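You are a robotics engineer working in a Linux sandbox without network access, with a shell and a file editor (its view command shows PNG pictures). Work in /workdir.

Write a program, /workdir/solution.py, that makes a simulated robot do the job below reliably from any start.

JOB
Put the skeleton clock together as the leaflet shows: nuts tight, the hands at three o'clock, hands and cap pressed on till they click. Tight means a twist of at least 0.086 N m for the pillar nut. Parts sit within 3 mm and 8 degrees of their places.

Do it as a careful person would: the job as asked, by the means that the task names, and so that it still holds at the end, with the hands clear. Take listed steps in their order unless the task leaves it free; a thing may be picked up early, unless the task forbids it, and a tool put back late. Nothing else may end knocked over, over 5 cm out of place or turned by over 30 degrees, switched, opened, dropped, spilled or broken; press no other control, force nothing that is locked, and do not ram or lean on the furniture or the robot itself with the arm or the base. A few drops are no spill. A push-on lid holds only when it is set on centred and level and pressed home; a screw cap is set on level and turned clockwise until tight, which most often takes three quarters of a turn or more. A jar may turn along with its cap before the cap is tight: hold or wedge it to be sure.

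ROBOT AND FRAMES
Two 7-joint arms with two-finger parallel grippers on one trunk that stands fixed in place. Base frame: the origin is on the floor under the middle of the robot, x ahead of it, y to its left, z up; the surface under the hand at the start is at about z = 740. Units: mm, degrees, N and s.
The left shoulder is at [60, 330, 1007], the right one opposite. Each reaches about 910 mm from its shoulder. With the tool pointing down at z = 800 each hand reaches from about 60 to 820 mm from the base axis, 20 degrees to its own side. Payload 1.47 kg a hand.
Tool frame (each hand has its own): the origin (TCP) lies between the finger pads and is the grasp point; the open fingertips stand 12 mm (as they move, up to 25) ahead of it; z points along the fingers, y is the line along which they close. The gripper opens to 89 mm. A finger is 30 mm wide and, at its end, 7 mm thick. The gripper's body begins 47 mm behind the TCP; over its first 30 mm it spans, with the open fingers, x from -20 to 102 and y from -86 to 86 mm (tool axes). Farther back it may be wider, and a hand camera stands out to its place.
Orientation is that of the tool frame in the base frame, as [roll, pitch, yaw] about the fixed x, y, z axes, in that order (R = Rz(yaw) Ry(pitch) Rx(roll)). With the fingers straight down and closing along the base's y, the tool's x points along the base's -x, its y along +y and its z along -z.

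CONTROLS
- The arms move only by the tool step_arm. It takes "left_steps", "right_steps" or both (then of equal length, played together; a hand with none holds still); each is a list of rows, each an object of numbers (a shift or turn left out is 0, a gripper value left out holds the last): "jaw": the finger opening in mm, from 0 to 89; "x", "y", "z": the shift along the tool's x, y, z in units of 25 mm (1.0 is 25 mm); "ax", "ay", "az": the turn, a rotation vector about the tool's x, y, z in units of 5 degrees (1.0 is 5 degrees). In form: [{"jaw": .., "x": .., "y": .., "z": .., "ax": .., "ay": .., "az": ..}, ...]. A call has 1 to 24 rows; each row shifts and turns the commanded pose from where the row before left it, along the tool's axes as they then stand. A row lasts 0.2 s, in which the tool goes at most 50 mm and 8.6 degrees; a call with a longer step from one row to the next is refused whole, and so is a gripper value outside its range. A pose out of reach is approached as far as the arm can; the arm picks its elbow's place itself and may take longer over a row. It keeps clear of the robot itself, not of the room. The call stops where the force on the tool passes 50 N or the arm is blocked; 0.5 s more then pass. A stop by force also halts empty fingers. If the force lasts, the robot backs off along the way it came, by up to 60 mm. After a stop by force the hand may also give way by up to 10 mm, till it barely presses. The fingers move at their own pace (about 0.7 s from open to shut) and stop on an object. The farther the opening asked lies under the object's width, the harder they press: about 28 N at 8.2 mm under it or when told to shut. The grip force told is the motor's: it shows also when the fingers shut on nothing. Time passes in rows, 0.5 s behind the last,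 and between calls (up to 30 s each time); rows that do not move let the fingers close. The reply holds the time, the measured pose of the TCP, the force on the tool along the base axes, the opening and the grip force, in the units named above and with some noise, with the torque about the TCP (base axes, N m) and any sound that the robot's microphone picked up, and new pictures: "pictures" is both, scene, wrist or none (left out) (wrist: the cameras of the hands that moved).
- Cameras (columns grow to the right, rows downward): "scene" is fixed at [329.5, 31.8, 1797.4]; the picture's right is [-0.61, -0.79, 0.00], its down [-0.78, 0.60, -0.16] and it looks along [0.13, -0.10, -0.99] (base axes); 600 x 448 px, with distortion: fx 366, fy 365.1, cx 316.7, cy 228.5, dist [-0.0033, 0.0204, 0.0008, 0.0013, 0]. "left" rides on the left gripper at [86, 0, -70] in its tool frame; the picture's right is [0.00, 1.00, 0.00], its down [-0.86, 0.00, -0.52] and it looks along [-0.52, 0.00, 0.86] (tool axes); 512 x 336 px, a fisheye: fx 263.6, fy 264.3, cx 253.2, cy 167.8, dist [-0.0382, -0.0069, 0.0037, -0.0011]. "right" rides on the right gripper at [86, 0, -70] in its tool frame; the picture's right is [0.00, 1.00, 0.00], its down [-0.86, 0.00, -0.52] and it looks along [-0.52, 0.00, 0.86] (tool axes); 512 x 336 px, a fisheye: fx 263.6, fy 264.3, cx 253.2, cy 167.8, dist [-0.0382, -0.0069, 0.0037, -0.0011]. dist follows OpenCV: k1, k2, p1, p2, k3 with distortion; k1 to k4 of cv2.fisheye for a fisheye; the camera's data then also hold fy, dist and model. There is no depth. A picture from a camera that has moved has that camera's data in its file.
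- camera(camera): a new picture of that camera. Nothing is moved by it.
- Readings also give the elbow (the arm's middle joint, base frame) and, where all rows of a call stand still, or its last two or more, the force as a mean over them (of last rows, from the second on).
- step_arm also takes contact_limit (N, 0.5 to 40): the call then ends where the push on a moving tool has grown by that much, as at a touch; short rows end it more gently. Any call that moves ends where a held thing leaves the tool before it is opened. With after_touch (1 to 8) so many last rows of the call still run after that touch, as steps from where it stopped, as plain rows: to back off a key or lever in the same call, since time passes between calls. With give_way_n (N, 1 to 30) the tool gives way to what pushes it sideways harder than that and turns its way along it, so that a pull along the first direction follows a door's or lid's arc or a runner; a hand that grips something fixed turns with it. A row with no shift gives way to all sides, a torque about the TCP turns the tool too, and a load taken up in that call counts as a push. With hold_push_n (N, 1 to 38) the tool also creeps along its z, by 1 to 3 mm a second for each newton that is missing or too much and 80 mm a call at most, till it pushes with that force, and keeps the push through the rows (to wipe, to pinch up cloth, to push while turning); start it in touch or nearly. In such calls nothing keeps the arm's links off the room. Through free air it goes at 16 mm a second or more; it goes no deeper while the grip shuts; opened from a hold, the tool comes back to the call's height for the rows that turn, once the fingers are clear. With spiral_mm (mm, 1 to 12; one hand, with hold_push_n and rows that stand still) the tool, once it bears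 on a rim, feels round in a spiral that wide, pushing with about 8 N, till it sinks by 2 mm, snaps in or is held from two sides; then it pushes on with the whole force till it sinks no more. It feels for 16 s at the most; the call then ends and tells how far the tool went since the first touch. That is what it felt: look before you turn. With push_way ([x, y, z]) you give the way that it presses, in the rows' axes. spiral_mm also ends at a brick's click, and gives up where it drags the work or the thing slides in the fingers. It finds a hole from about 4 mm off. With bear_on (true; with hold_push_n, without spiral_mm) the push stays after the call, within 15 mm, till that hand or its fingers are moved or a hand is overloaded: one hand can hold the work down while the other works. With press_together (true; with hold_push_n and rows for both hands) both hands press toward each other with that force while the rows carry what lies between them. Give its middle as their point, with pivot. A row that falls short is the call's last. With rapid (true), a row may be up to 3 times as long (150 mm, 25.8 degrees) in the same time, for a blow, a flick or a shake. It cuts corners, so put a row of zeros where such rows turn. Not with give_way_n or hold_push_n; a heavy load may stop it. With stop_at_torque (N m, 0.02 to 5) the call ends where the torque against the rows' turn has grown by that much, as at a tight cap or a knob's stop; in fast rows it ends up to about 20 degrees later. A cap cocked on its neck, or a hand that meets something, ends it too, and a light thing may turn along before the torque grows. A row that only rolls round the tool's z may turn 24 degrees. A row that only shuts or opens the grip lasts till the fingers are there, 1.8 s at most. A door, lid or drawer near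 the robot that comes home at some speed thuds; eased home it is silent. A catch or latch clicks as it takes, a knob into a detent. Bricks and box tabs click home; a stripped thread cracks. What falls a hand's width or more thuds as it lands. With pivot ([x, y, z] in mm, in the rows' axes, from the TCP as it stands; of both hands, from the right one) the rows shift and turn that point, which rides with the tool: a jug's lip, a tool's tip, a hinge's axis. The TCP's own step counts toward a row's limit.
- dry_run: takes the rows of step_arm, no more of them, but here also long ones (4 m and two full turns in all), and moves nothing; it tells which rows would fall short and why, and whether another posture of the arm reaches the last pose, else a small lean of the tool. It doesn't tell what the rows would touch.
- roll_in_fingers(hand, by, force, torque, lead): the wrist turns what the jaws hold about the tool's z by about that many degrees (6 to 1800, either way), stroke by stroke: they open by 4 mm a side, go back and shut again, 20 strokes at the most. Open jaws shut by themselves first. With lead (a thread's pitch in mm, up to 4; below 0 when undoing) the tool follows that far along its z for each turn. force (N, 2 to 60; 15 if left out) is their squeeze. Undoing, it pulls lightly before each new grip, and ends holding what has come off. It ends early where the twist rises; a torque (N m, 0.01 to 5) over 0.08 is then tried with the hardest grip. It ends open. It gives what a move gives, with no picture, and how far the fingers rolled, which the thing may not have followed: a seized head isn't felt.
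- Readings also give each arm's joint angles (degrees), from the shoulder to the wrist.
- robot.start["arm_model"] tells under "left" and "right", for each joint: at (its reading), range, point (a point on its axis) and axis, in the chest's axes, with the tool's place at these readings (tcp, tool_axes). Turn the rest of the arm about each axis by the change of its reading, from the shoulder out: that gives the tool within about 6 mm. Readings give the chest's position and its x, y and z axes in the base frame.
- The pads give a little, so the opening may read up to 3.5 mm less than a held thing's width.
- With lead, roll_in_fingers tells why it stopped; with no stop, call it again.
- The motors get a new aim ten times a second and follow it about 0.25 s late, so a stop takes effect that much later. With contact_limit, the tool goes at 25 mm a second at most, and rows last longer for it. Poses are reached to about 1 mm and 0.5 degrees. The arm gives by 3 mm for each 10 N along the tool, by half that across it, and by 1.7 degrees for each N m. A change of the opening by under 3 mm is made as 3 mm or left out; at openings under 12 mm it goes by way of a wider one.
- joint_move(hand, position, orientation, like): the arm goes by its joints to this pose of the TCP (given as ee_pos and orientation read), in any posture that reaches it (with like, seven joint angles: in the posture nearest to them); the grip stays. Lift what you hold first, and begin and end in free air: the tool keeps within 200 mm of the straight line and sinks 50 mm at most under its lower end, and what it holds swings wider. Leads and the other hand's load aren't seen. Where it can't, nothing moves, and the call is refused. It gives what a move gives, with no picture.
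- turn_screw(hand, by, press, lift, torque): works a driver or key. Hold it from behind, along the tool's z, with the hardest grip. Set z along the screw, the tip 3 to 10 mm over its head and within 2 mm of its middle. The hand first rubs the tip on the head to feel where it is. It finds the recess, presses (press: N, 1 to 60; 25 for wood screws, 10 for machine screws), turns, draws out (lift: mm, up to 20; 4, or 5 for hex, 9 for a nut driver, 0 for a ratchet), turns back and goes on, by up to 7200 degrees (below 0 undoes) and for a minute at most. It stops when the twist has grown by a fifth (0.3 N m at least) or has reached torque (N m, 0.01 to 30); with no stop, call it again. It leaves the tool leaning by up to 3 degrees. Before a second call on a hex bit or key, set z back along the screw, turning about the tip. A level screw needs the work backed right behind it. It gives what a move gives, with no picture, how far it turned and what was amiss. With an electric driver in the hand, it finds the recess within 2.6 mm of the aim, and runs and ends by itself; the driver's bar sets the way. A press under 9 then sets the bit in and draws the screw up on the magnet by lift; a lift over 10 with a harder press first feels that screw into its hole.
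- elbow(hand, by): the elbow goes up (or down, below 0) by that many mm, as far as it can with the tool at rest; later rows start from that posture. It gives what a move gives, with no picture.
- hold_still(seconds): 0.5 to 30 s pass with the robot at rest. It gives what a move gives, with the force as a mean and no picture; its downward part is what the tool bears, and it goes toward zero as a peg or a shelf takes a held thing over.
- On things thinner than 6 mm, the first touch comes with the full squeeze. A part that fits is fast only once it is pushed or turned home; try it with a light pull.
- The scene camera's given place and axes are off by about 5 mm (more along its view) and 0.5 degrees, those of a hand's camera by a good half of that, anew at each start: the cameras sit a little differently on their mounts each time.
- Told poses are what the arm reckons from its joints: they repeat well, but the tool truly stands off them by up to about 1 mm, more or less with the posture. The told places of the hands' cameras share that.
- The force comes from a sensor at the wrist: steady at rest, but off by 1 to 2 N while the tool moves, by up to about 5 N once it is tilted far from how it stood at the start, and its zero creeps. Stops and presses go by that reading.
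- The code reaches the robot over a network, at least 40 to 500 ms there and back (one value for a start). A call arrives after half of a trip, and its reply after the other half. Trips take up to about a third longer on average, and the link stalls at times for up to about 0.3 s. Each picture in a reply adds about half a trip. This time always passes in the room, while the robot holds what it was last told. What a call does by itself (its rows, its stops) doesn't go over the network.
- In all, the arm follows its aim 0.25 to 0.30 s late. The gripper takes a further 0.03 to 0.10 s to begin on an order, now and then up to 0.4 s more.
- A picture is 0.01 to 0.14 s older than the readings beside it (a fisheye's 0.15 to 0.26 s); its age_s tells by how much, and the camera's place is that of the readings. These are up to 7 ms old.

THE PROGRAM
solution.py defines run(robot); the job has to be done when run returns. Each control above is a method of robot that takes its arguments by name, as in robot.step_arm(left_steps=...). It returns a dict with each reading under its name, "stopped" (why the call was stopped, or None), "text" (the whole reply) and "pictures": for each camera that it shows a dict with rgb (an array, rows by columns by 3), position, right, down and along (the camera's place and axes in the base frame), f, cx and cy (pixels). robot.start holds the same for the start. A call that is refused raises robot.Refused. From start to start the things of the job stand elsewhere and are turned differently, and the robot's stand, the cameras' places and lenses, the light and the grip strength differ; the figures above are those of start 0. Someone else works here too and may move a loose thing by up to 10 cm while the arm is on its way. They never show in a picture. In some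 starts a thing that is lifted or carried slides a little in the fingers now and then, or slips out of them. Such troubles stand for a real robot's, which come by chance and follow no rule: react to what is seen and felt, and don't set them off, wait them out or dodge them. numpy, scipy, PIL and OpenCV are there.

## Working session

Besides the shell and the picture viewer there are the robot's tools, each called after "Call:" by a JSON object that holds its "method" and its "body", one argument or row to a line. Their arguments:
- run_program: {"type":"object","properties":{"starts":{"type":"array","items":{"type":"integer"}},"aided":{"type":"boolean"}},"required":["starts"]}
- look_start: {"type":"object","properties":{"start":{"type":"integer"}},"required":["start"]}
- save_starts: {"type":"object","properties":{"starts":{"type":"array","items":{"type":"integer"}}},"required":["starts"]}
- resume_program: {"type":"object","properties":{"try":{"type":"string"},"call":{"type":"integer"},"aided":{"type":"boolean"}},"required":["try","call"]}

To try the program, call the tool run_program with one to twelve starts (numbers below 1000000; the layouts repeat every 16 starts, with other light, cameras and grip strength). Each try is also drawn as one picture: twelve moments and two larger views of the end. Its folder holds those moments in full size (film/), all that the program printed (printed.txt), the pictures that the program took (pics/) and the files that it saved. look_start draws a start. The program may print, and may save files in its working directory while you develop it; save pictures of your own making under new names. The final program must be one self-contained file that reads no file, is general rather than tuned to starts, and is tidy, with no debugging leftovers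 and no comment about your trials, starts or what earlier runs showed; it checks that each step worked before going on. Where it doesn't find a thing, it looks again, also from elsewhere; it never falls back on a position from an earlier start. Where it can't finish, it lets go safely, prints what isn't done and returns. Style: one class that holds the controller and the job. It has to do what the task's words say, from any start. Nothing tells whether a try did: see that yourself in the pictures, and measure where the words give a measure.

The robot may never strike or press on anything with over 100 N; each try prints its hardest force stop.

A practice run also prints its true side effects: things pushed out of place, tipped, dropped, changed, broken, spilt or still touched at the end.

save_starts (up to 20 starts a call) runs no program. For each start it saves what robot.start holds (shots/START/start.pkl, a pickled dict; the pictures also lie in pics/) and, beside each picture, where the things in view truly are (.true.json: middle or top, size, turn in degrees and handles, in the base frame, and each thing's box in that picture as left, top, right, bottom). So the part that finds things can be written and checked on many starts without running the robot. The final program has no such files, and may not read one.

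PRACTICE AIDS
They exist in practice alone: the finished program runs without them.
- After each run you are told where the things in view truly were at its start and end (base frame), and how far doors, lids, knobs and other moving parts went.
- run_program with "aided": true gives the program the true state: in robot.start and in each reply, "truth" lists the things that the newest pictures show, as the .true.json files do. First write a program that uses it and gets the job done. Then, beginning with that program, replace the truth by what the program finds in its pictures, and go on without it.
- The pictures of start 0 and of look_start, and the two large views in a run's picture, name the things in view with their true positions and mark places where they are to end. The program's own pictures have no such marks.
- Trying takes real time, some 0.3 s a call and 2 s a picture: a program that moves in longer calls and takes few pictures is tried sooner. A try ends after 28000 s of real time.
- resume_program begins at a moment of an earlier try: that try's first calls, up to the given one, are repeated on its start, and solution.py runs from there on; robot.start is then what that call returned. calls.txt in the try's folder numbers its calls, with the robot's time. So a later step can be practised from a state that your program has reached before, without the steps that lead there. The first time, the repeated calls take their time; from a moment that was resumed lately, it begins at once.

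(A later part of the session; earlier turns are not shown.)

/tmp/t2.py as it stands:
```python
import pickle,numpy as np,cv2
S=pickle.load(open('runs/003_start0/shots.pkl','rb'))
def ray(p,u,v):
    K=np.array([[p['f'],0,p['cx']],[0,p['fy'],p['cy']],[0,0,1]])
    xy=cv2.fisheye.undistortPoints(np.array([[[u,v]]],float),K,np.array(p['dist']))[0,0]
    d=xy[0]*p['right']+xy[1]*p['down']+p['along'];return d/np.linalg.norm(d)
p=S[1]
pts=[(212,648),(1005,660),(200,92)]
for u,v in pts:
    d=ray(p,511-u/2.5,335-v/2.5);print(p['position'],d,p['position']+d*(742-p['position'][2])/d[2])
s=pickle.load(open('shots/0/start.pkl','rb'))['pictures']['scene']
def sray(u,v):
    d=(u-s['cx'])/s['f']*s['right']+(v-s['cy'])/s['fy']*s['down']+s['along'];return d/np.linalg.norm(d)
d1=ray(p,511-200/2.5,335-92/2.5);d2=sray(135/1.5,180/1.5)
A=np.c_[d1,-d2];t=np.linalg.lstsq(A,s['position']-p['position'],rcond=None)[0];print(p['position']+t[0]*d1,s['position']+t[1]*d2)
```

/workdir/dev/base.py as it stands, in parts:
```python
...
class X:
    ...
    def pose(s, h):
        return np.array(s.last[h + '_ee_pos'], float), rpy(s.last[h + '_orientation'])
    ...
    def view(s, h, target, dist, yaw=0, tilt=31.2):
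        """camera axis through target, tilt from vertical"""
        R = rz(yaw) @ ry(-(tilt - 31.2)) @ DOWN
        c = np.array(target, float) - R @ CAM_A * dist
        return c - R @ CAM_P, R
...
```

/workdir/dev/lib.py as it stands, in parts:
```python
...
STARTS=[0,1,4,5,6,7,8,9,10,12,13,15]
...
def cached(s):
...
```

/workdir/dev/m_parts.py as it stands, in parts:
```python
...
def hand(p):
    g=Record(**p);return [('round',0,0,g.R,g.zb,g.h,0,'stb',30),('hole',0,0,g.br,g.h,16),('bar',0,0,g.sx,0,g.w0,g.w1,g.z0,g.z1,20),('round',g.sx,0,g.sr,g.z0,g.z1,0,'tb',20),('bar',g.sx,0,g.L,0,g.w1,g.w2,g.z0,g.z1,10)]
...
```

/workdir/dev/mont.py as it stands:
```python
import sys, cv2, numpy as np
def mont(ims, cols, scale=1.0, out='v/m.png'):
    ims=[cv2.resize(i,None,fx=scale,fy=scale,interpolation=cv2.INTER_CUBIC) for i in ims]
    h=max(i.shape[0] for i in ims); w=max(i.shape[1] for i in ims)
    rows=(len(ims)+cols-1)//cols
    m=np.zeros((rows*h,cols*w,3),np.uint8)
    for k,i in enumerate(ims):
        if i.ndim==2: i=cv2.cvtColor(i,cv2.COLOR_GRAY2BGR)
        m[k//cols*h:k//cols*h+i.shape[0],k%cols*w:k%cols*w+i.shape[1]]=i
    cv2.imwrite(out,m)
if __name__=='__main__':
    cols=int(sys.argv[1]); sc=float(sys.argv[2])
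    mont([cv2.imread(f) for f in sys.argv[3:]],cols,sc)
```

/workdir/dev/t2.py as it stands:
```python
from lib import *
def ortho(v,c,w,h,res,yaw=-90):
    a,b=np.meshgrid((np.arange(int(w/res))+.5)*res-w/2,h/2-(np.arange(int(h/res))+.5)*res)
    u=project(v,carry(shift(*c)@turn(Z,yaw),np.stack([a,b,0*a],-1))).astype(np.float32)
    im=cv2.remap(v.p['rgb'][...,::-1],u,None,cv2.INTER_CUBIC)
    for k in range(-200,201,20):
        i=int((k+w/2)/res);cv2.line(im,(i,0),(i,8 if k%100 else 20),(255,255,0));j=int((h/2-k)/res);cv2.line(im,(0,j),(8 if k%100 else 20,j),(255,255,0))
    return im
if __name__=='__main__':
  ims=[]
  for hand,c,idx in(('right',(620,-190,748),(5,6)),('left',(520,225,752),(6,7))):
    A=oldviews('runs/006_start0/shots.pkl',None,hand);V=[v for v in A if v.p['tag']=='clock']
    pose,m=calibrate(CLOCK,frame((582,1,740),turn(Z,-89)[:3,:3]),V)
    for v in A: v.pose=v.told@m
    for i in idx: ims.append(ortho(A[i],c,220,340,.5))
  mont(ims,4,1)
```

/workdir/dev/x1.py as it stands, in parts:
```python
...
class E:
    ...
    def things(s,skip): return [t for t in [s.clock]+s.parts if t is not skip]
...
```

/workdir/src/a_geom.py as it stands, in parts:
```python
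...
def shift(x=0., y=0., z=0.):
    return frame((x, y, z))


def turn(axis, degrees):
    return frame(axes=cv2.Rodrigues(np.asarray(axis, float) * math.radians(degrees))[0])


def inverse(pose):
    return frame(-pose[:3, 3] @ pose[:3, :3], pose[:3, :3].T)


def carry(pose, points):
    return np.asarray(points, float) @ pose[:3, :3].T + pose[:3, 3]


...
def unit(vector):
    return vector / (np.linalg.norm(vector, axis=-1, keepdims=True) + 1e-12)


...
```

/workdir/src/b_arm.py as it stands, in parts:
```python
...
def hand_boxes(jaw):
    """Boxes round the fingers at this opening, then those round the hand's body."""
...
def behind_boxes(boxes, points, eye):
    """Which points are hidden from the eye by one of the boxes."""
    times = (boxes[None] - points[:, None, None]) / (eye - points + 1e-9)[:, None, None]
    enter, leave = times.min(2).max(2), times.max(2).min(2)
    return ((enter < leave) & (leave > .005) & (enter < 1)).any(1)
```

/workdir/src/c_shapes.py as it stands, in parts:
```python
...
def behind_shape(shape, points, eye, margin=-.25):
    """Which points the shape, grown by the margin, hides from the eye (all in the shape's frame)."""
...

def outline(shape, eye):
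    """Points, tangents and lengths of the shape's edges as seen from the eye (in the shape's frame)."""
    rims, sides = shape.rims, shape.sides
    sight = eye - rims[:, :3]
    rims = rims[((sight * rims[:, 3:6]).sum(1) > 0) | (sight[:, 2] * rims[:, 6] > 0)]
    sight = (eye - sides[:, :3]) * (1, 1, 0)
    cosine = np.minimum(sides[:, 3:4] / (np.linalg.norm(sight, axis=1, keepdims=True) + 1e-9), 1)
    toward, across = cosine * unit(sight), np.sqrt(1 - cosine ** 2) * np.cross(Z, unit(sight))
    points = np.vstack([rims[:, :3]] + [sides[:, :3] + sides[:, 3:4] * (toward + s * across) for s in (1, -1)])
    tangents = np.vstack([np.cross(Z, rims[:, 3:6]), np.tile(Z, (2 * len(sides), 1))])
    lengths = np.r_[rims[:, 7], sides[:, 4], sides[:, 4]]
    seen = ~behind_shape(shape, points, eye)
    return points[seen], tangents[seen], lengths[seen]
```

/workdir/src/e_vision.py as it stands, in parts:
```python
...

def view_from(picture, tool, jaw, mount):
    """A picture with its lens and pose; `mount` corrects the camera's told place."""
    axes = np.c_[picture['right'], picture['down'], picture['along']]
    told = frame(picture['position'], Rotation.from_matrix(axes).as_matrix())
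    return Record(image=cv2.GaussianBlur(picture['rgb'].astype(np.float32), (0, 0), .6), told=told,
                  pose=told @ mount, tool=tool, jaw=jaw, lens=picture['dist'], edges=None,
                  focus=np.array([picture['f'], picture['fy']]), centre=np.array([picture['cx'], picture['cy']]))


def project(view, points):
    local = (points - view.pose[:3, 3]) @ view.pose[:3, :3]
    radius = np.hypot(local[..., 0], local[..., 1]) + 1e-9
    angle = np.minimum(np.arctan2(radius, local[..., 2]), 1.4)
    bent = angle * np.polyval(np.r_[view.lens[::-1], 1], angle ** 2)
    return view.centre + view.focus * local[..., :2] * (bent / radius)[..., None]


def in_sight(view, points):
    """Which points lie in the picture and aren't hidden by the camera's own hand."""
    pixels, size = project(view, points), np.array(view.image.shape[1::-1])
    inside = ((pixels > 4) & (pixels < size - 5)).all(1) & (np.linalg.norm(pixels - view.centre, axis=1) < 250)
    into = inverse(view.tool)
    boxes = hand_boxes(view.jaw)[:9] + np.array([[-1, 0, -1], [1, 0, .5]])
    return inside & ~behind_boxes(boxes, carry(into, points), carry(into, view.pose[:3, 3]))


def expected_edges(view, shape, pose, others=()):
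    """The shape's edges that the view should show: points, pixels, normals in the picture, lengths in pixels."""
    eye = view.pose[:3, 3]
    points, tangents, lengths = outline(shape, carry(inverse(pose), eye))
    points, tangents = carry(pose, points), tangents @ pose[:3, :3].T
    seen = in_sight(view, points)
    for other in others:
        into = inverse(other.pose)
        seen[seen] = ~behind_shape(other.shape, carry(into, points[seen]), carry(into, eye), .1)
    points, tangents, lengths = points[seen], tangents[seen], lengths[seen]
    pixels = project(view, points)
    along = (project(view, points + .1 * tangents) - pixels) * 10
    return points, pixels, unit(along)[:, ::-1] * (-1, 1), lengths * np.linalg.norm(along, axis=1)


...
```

View /workdir/v/m.png

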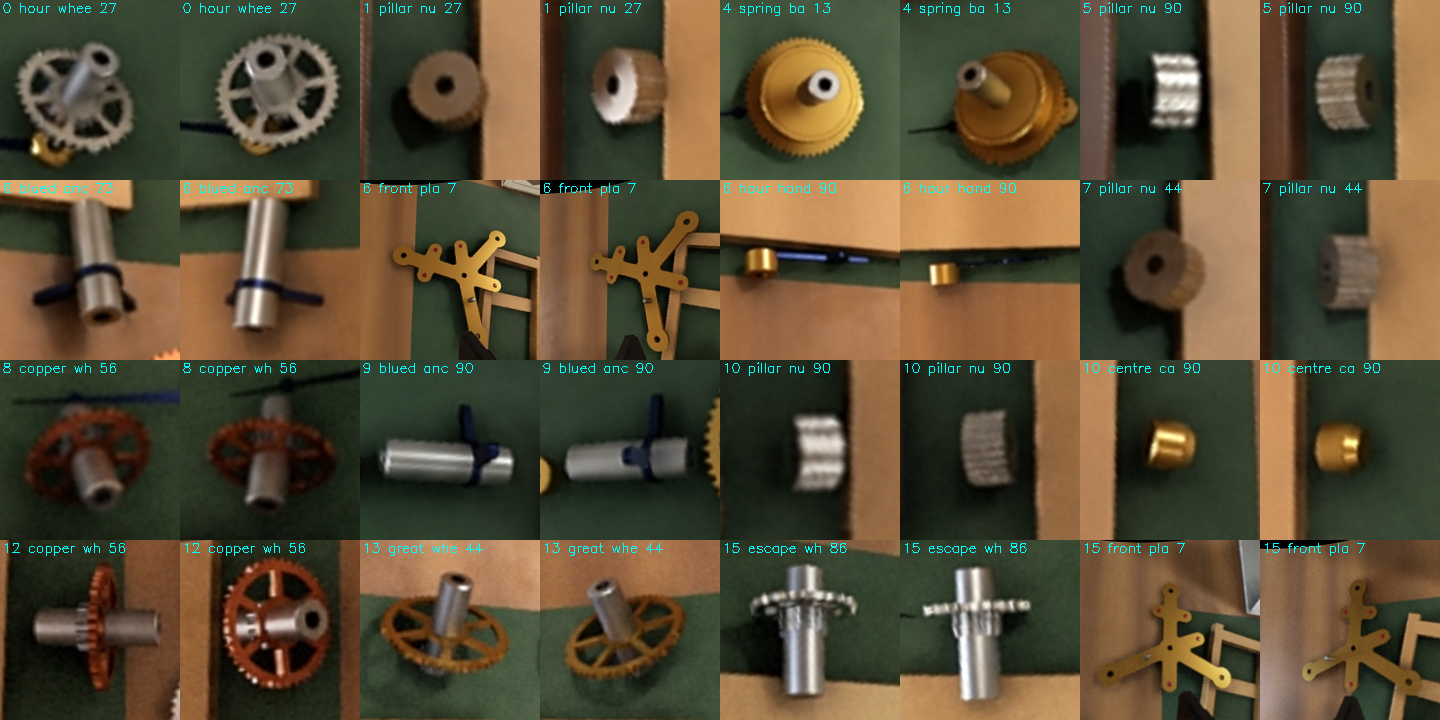

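```bash
cd /workdir && python - <<'EOF'
s=open('src/c_shapes.py').read()
i=s.index('def outline(')
s=s[:i]+'''def outline(shape, eyes):
    """The shape's edges from each of the eyes (in its frame): points, tangents, and lengths that are 0 if hidden."""
    rims, sides, eyes = shape.rims, shape.sides, eyes[:, None]
    sight = eyes - rims[:, :3]
    facing = ((sight * rims[:, 3:6]).sum(2) > 0) | (sight[..., 2] * rims[:, 6] > 0)
    sight = (eyes - sides[:, :3]) * (1, 1, 0)
    cosine = np.minimum(sides[:, 3:4] / (np.linalg.norm(sight, axis=2, keepdims=True) + 1e-9), 1)
    toward, across = cosine * unit(sight), np.sqrt(1 - cosine ** 2) * unit(sight)[..., [1, 0, 2]] * (-1, 1, 0)
    points = np.hstack([rims[:, :3] + 0 * eyes] + [sides[:, :3] + sides[:, 3:4] * (toward + s * across) for s in (1, -1)])
    tangents = np.vstack([np.cross(Z, rims[:, 3:6]), np.tile(Z, (2 * len(sides), 1))])
    lengths = np.hstack([rims[:, 7] * facing] + [sides[:, 4] * (cosine[..., 0] < 1)] * 2)
    hidden = behind_shape(shape, points.reshape(-1, 3), np.broadcast_to(eyes, points.shape).reshape(-1, 3))
    return points, tangents, lengths * ~hidden.reshape(lengths.shape)
'''
open('src/c_shapes.py','w').write(s)
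s=open('src/e_vision.py').read()
s=s.replace('''    points, tangents, lengths = outline(shape, carry(inverse(pose), eye))
    points, tangents = carry(pose, points), tangents @ pose[:3, :3].T
    seen = in_sight(view, points)
    for other in others:
        into = inverse(other.pose)
        seen[seen] = ~behind_shape(other.shape, carry(into, points[seen]), carry(into, eye), .1)
''','''    (points,), tangents, (lengths,) = outline(shape, carry(inverse(pose), [eye]))
    points, tangents = carry(pose, points), tangents @ pose[:3, :3].T
    seen = lengths > 0
    seen[seen] = in_sight(view, points[seen], others)
''')
s=s.replace('''def in_sight(view, points):
    """Which points lie in the picture and aren't hidden by the camera's own hand."""
    pixels, size = project(view, points), np.array(view.image.shape[1::-1])
    inside = ((pixels > 4) & (pixels < size - 5)).all(1) & (np.linalg.norm(pixels - view.centre, axis=1) < 250)
    into = inverse(view.tool)
    boxes = hand_boxes(view.jaw)[:9] + np.array([[-1, 0, -1], [1, 0, .5]])
    return inside & ~behind_boxes(boxes, carry(into, points), carry(into, view.pose[:3, 3]))
''','''def in_sight(view, points, others=(), margin=.1):
    """Which points lie in the picture, hidden neither by the camera's own hand nor by the other things."""
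    pixels, size, eye = project(view, points), np.array(view.image.shape[1::-1]), view.pose[:3, 3]
    seen = ((pixels > 4) & (pixels < size - 5)).all(1) & (np.linalg.norm(pixels - view.centre, axis=1) < 250)
    into, boxes = inverse(view.tool), hand_boxes(view.jaw)[:9] + np.array([[-1, 0, -1], [1, 0, .5]])
    seen[seen] = ~behind_boxes(boxes, carry(into, points[seen]), carry(into, eye))
    rays = unit(points - eye)
    for other in others:
        aside = np.linalg.norm(np.cross(rays, middle_of(other) - eye), axis=1)
        near, into = seen & (aside < other.shape.extent + margin), inverse(other.pose)
        if near.any():
            seen[near] = ~behind_shape(other.shape, carry(into, points[near]), carry(into, eye), margin)
    return seen
''')
s=s.replace("def view_from(",'''def middle_of(thing):
    return carry(thing.pose, thing.shape.middle)


def view_from(''').replace(" lens=picture['dist'], edges=None,"," lens=picture['dist'],")
open('src/e_vision.py','w').write(s)
EOF
cat > dev/t4.py <<'EOF'
from lib import *
def mosaic(V,z,res=2):
    x,y=np.meshgrid(np.arange(1000,200,-res),np.arange(560,-560,-res),indexing='ij');P=np.stack([x,y,0*x+z],-1).astype(float)
    acc=0;W=0
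    for v in V:
        u=project(v,P).astype(np.float32);im=cv2.remap(v.image,u,None,cv2.INTER_LINEAR)
        ok=in_sight(v,P[::4,::4].reshape(-1,3)).reshape(P[::4,::4].shape[:2]).astype(np.float32);ok=cv2.erode(ok,np.ones((3,3)));ok=cv2.resize(ok,P.shape[1::-1])
        w=ok*np.exp(-np.sum((P[...,:2]-v.pose[:2,3])**2,-1)/2/60**2)+ok*1e-6;acc=acc+im*w[...,None];W=W+w
    return (acc/(W[...,None]+1e-9))[...,::-1].astype(np.uint8)
if __name__=='__main__':
    ims=[]
    for s in STARTS:
        A,L=cached(s);im=mosaic([v for v in A if v.tag=='survey'],748);cv2.putText(im,str(s),(5,25),0,1,(255,255,0),2);ims.append(im)
    mont(ims,4,.85)
EOF
export OMP_NUM_THREADS=1 OPENBLAS_NUM_THREADS=1; python dev/t4.py
```

```text
(no output)
```

View /workdir/v/m.png

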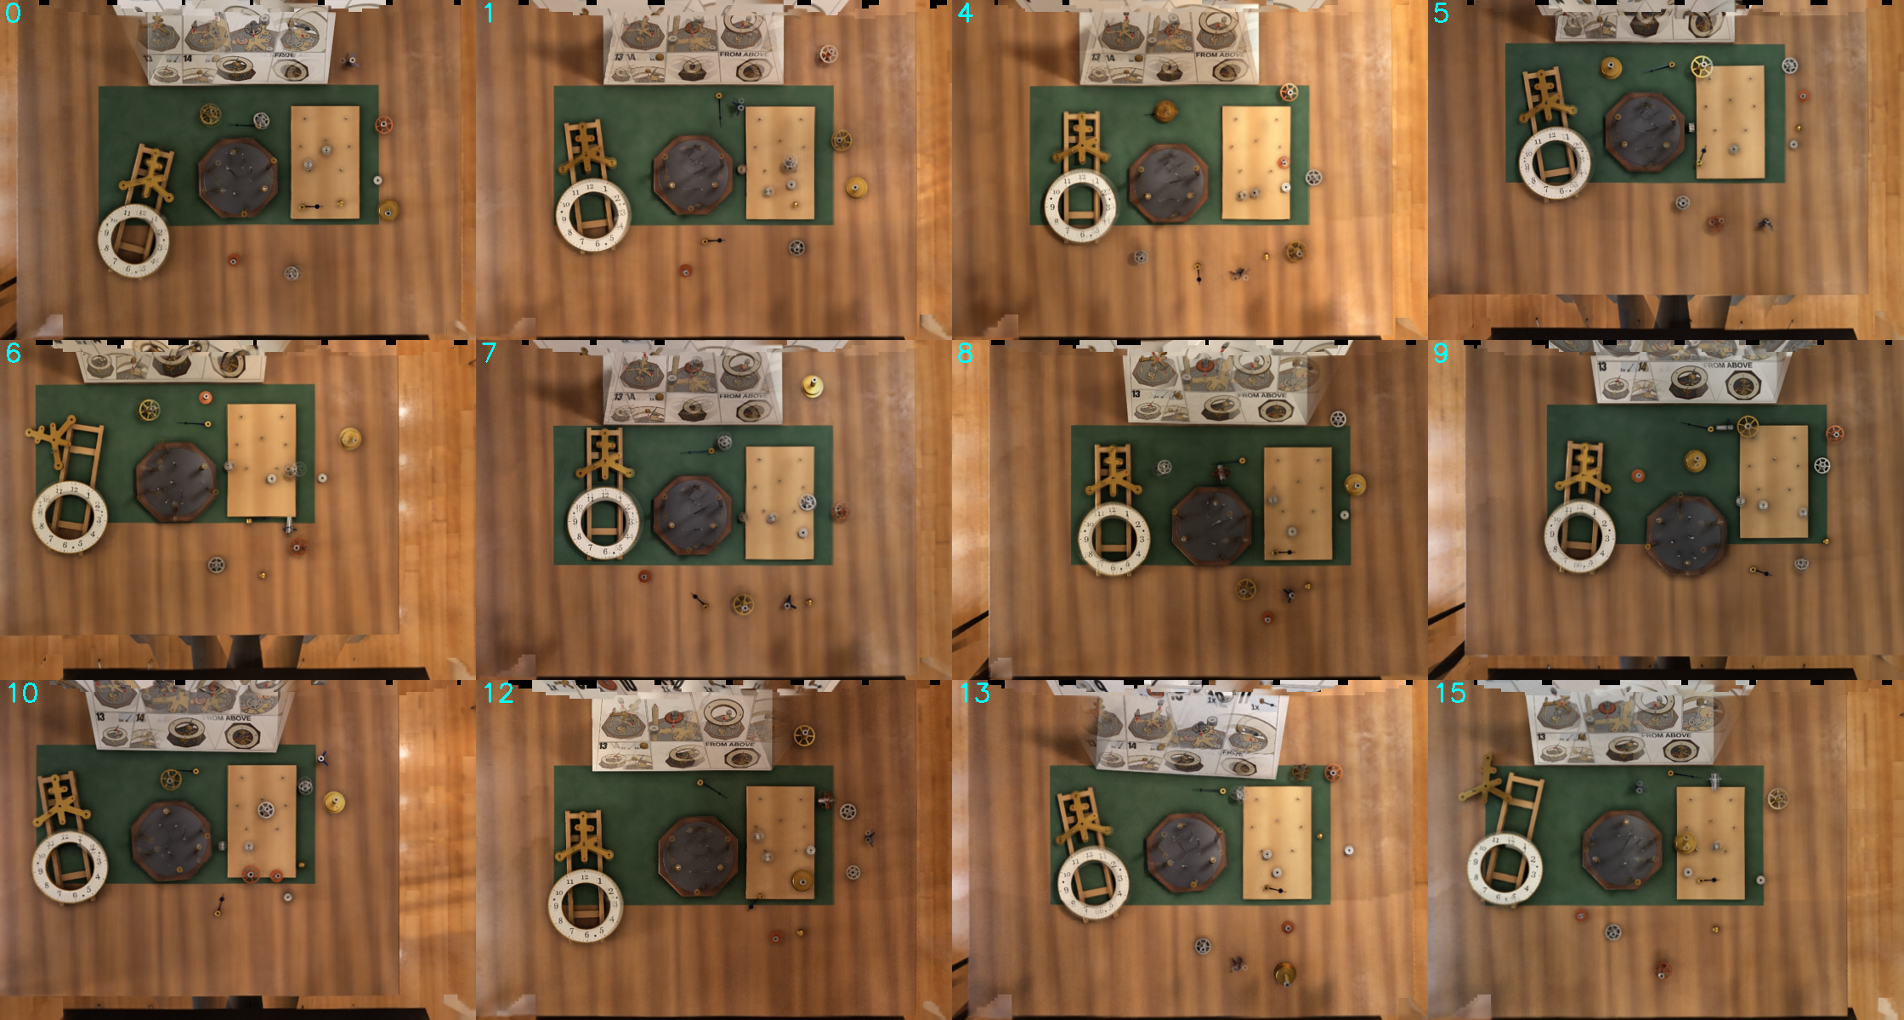

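```bash
cd /workdir && cat > dev/t5.py <<'EOF'
from lib import *
from t2 import ortho
ims=[]
for s,c,yaw in((15,(650,355,752),-102),(6,(680,375,752),-99)):
    A,L=cached(s);V=[v for v in A if v.hand=='left' and v.tag=='survey']
    for i in(1,2): ims.append(ortho(V[i],c,140,400,.5,yaw))
A,L=cached(8);V=[v for v in A if v.tag=='survey']
# leaflet on its own plane
v=V[11];R=turn(Y,-61);a,b=np.meshgrid(np.arange(300,-40,-.85),np.arange(260,-260,-.85),indexing='ij')
P=carry(shift(806,-45,740)@R,np.stack([a,b,0*a],-1));l=[cv2.remap(v.p['rgb'][...,::-1],project(v,P).astype(np.float32),None,1) for v in(V[11],V[16])]
cv2.imwrite('v/m.png',np.hstack(ims+[np.vstack(l)[:800]]))
EOF
export OMP_NUM_THREADS=1 OPENBLAS_NUM_THREADS=1; python dev/t5.py
```

```text
(no output)
```

View /workdir/v/m.png

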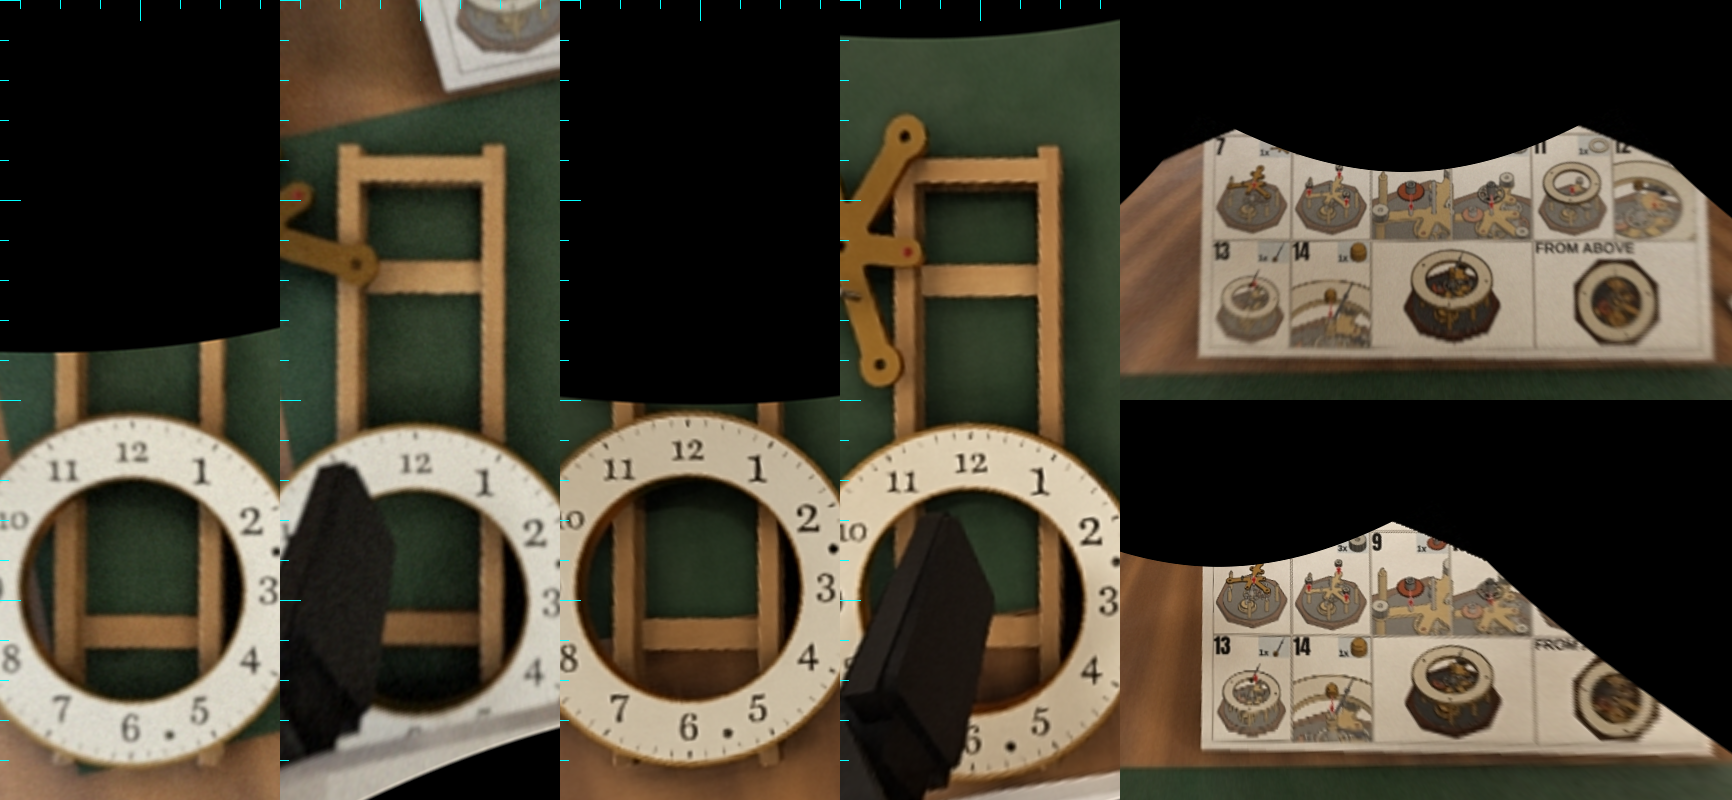

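```bash
cd /workdir && ls -la && wc -l src/*.py dev/*.py && cat src/a_geom.py src/b_arm.py
```

```text
total 76
drwxr-xr-x  9 agent agent  4096 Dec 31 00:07 .
drwxr-xr-x 22 root  root   4096 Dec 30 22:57 ..
drwxr-xr-x  2 agent agent  4096 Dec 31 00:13 dev
drwxr-xr-x  2 agent agent  4096 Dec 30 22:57 pics
drwxr-xr-x 23 agent agent  4096 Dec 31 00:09 runs
drwxr-xr-x 18 agent agent  4096 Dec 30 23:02 shots
-rw-r--r--  1 agent agent 35825 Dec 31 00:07 solution.py
drwxr-xr-x  2 agent agent  4096 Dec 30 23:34 src
drwxr-xr-x  3 agent agent  4096 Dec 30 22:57 start0
drwxr-xr-x  2 agent agent  4096 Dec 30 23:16 v
   67 src/a_geom.py
  113 src/b_arm.py
  110 src/c_shapes.py
   71 src/d_kit.py
  128 src/e_vision.py
  121 dev/base.py
   19 dev/e1.py
   21 dev/e2.py
   35 dev/e3.py
   30 dev/e4.py
   10 dev/e5.py
   56 dev/lib.py
   21 dev/m_clock.py
   47 dev/m_parts.py
  128 dev/meas.py
   13 dev/mont.py
   16 dev/t1.py
   16 dev/t2.py
   10 dev/t3.py
   14 dev/t4.py
   11 dev/t5.py
   23 dev/vis0.py
  154 dev/x1.py
   14 dev/x2.py
   29 dev/x3.py
 1277 total
import math
from types import SimpleNamespace as Record

import cv2
import numpy as np
from scipy.spatial.transform import Rotation

X, Y, Z = np.eye(3)


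# ---------------------------------------------------------------- frames (4 x 4, mm)

def frame(at=(0, 0, 0), axes=np.eye(3)):
    pose = np.eye(4)
    pose[:3, :3], pose[:3, 3] = axes, at
    return pose


def shift(x=0., y=0., z=0.):
    return frame((x, y, z))


def turn(axis, degrees):
    return frame(axes=cv2.Rodrigues(np.asarray(axis, float) * math.radians(degrees))[0])


def inverse(pose):
    return frame(-pose[:3, 3] @ pose[:3, :3], pose[:3, :3].T)


def carry(pose, points):
    return np.asarray(points, float) @ pose[:3, :3].T + pose[:3, 3]


def rotvec(axes):
    return Rotation.from_matrix(axes).as_rotvec()


def nudged(pose, twist):
    """The pose shifted, and turned about its own origin, along the outer axes."""
    return frame(pose[:3, 3] + twist[:3], cv2.Rodrigues(np.array(twist[3:], float))[0] @ pose[:3, :3])


def gap(one, other):
    """Distance in mm and angle in degrees between two poses."""
    cosine = (np.trace(one[:3, :3].T @ other[:3, :3]) - 1) / 2
    return np.linalg.norm(one[:3, 3] - other[:3, 3]), math.degrees(math.acos(np.clip(cosine, -1, 1)))


def unit(vector):
    return vector / (np.linalg.norm(vector, axis=-1, keepdims=True) + 1e-12)


def heading(vector):
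    return math.degrees(math.atan2(vector[1], vector[0]))


def tilt_of(pose):
    return math.degrees(math.acos(np.clip(pose[2, 2], -1, 1)))


def wrap(degrees):
    return (degrees + 180) % 360 - 180


def polar(radius, degrees):
    return radius * math.cos(math.radians(degrees)), radius * math.sin(math.radians(degrees))


# ---------------------------------------------------------------- arms and hands

SIDE = {'left': 1, 'right': -1}
SHOULDER = {hand: np.array([60., 330. * side, 1007.]) for hand, side in SIDE.items()}
ARM_LENGTH, WRIST_BACK, WRIST_ASIDE = 649., 247., 76.
HOME_JOINTS = [0., -45., 0., 148., 0., 77., 0.]
ROLL_LIMIT = 150.
CAMERA_AT, CAMERA_PITCH = np.array([86., 0., -70.]), 31.2
PAD_END = 24.4
WIDE_OPEN = 89.

# Boxes round the hand's rigid body in the tool frame: low corner, high corner.
HAND_BODY = np.array([[[-26, -52, -75], [38, 52, -47]],        # palm
                      [[-62, -52, -150], [40, 52, -75]],       # drive
                      [[70, -19, -104], [113, 19, -57]],       # camera
                      [[35, -12, -132], [85, 12, -90]],        # its bracket
                      [[-46, -46, -205], [46, 46, -150]],      # flange
                      [[-62, -62, -300], [62, 62, -205]]], float)


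def downward(at, yaw, lean=(0., 0., 0.)):
    """A tool pose: fingers down, camera toward the heading `yaw`, then leant by a rotation vector."""
    cos, sin = polar(1, yaw)
    return nudged(frame(at, [[cos, sin, 0], [sin, -cos, 0], [0, 0, -1]]), np.r_[0, 0, 0, lean])


def bearing(hand, tool):
    return heading(tool[:3, 3] - WRIST_BACK * tool[:3, 2] - SHOULDER[hand])


def coordinates(hand, tool):
    """Place, lean and yaw of a tool pose, the yaw counted so that it never wraps within the wrist's range."""
    lean = unit(np.cross(-Z, tool[:3, 2])) * math.acos(np.clip(-tool[2, 2], -1, 1))
    yaw, ahead = heading(nudged(tool, np.r_[0, 0, 0, -lean])[:, 0]), bearing(hand, tool)
    return np.r_[tool[:3, 3], lean, ahead + wrap(yaw - ahead)]


def roll_of(hand, tool):
    return coordinates(hand, tool)[6] - bearing(hand, tool)


def spare_reach(hand, tool):
    """By how many mm the arm could stretch further at this pose."""
    back = SHOULDER[hand] - tool[:3, 3] + WRIST_BACK * tool[:3, 2]
    along = back @ tool[:3, 2]
    across = math.sqrt(max(back @ back - along ** 2, 0))
    stretch = math.hypot(along, across - WRIST_ASIDE)
    return min(ARM_LENGTH - stretch, stretch - 150)


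def reachable(hand, tool, spare=6.):
    return spare_reach(hand, tool) > spare and abs(roll_of(hand, tool)) < ROLL_LIMIT


def drawn_in(hand, tool):
    """The pose, brought level toward the shoulder until it is in reach."""
    inward = unit((SHOULDER[hand] - tool[:3, 3]) * (1, 1, 0))
    for _ in range(40):
        if spare_reach(hand, tool) > 10:
            break
        tool = shift(*5 * inward) @ tool
    return tool


def between(hand, start, goal, step=45., swing=8.):
    """Poses from start (left out) to goal, at most `step` mm and `swing` degrees apart."""
    first, last = coordinates(hand, start), coordinates(hand, goal)
    change = last - first
    angle = math.hypot(math.degrees(np.linalg.norm(change[3:6])), change[6])
    count = max(1, math.ceil(np.linalg.norm(change[:3]) / step), math.ceil(angle / swing))
    return [downward(c[:3], c[6], c[3:6]) for c in first + np.outer(np.arange(1, count + 1) / count, change)]


def rows_through(start, poses):
    rows = []
    for pose in poses:
        step = inverse(start) @ pose
        values = np.r_[step[:3, 3] / 25, np.degrees(rotvec(step[:3, :3])) / 5]
        rows.append(dict(zip(('x', 'y', 'z', 'ax', 'ay', 'az'), values.tolist())))
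        start = pose
    return rows


def hand_boxes(jaw):
    """Boxes round the fingers at this opening, then those round the hand's body."""
    tip, pad = min(math.sqrt(55 ** 2 - (jaw / 2 - 9) ** 2) - 30.6, PAD_END), jaw / 2
    finger = np.array([[[-15.5, pad, tip - 13], [15.5, pad + 7.5, tip]],
                       [[-16, pad, tip - 38], [16, pad + 12, tip - 13]],
                       [[-20, pad - 1, tip - 55], [20, pad + 20, tip - 38]],
                       [[-20, 7, -50], [20, pad + 36, tip - 46]]])
    return np.concatenate([finger, np.sort(finger * (1, -1, 1), axis=1), HAND_BODY])


def corners(boxes):
    return np.stack([np.c_[boxes[:, i, 0], boxes[:, j, 1], boxes[:, k, 2]]
                     for i in (0, 1) for j in (0, 1) for k in (0, 1)], 1).reshape(-1, 3)


def box_distance(boxes, points):
    """Least distance from the points to the boxes; below zero if one lies inside."""
    if not len(points):
        return np.inf
    excess = np.abs(points[:, None] - boxes.mean(1)) - (boxes[:, 1] - boxes[:, 0]) / 2
    return (np.linalg.norm(np.maximum(excess, 0), axis=2) + np.minimum(excess.max(2), 0)).min()


def behind_boxes(boxes, points, eye):
    """Which points are hidden from the eye by one of the boxes."""
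    times = (boxes[None] - points[:, None, None]) / (eye - points + 1e-9)[:, None, None]
    enter, leave = times.min(2).max(2), times.max(2).min(2)
    return ((enter < leave) & (leave > .005) & (enter < 1)).any(1)
```

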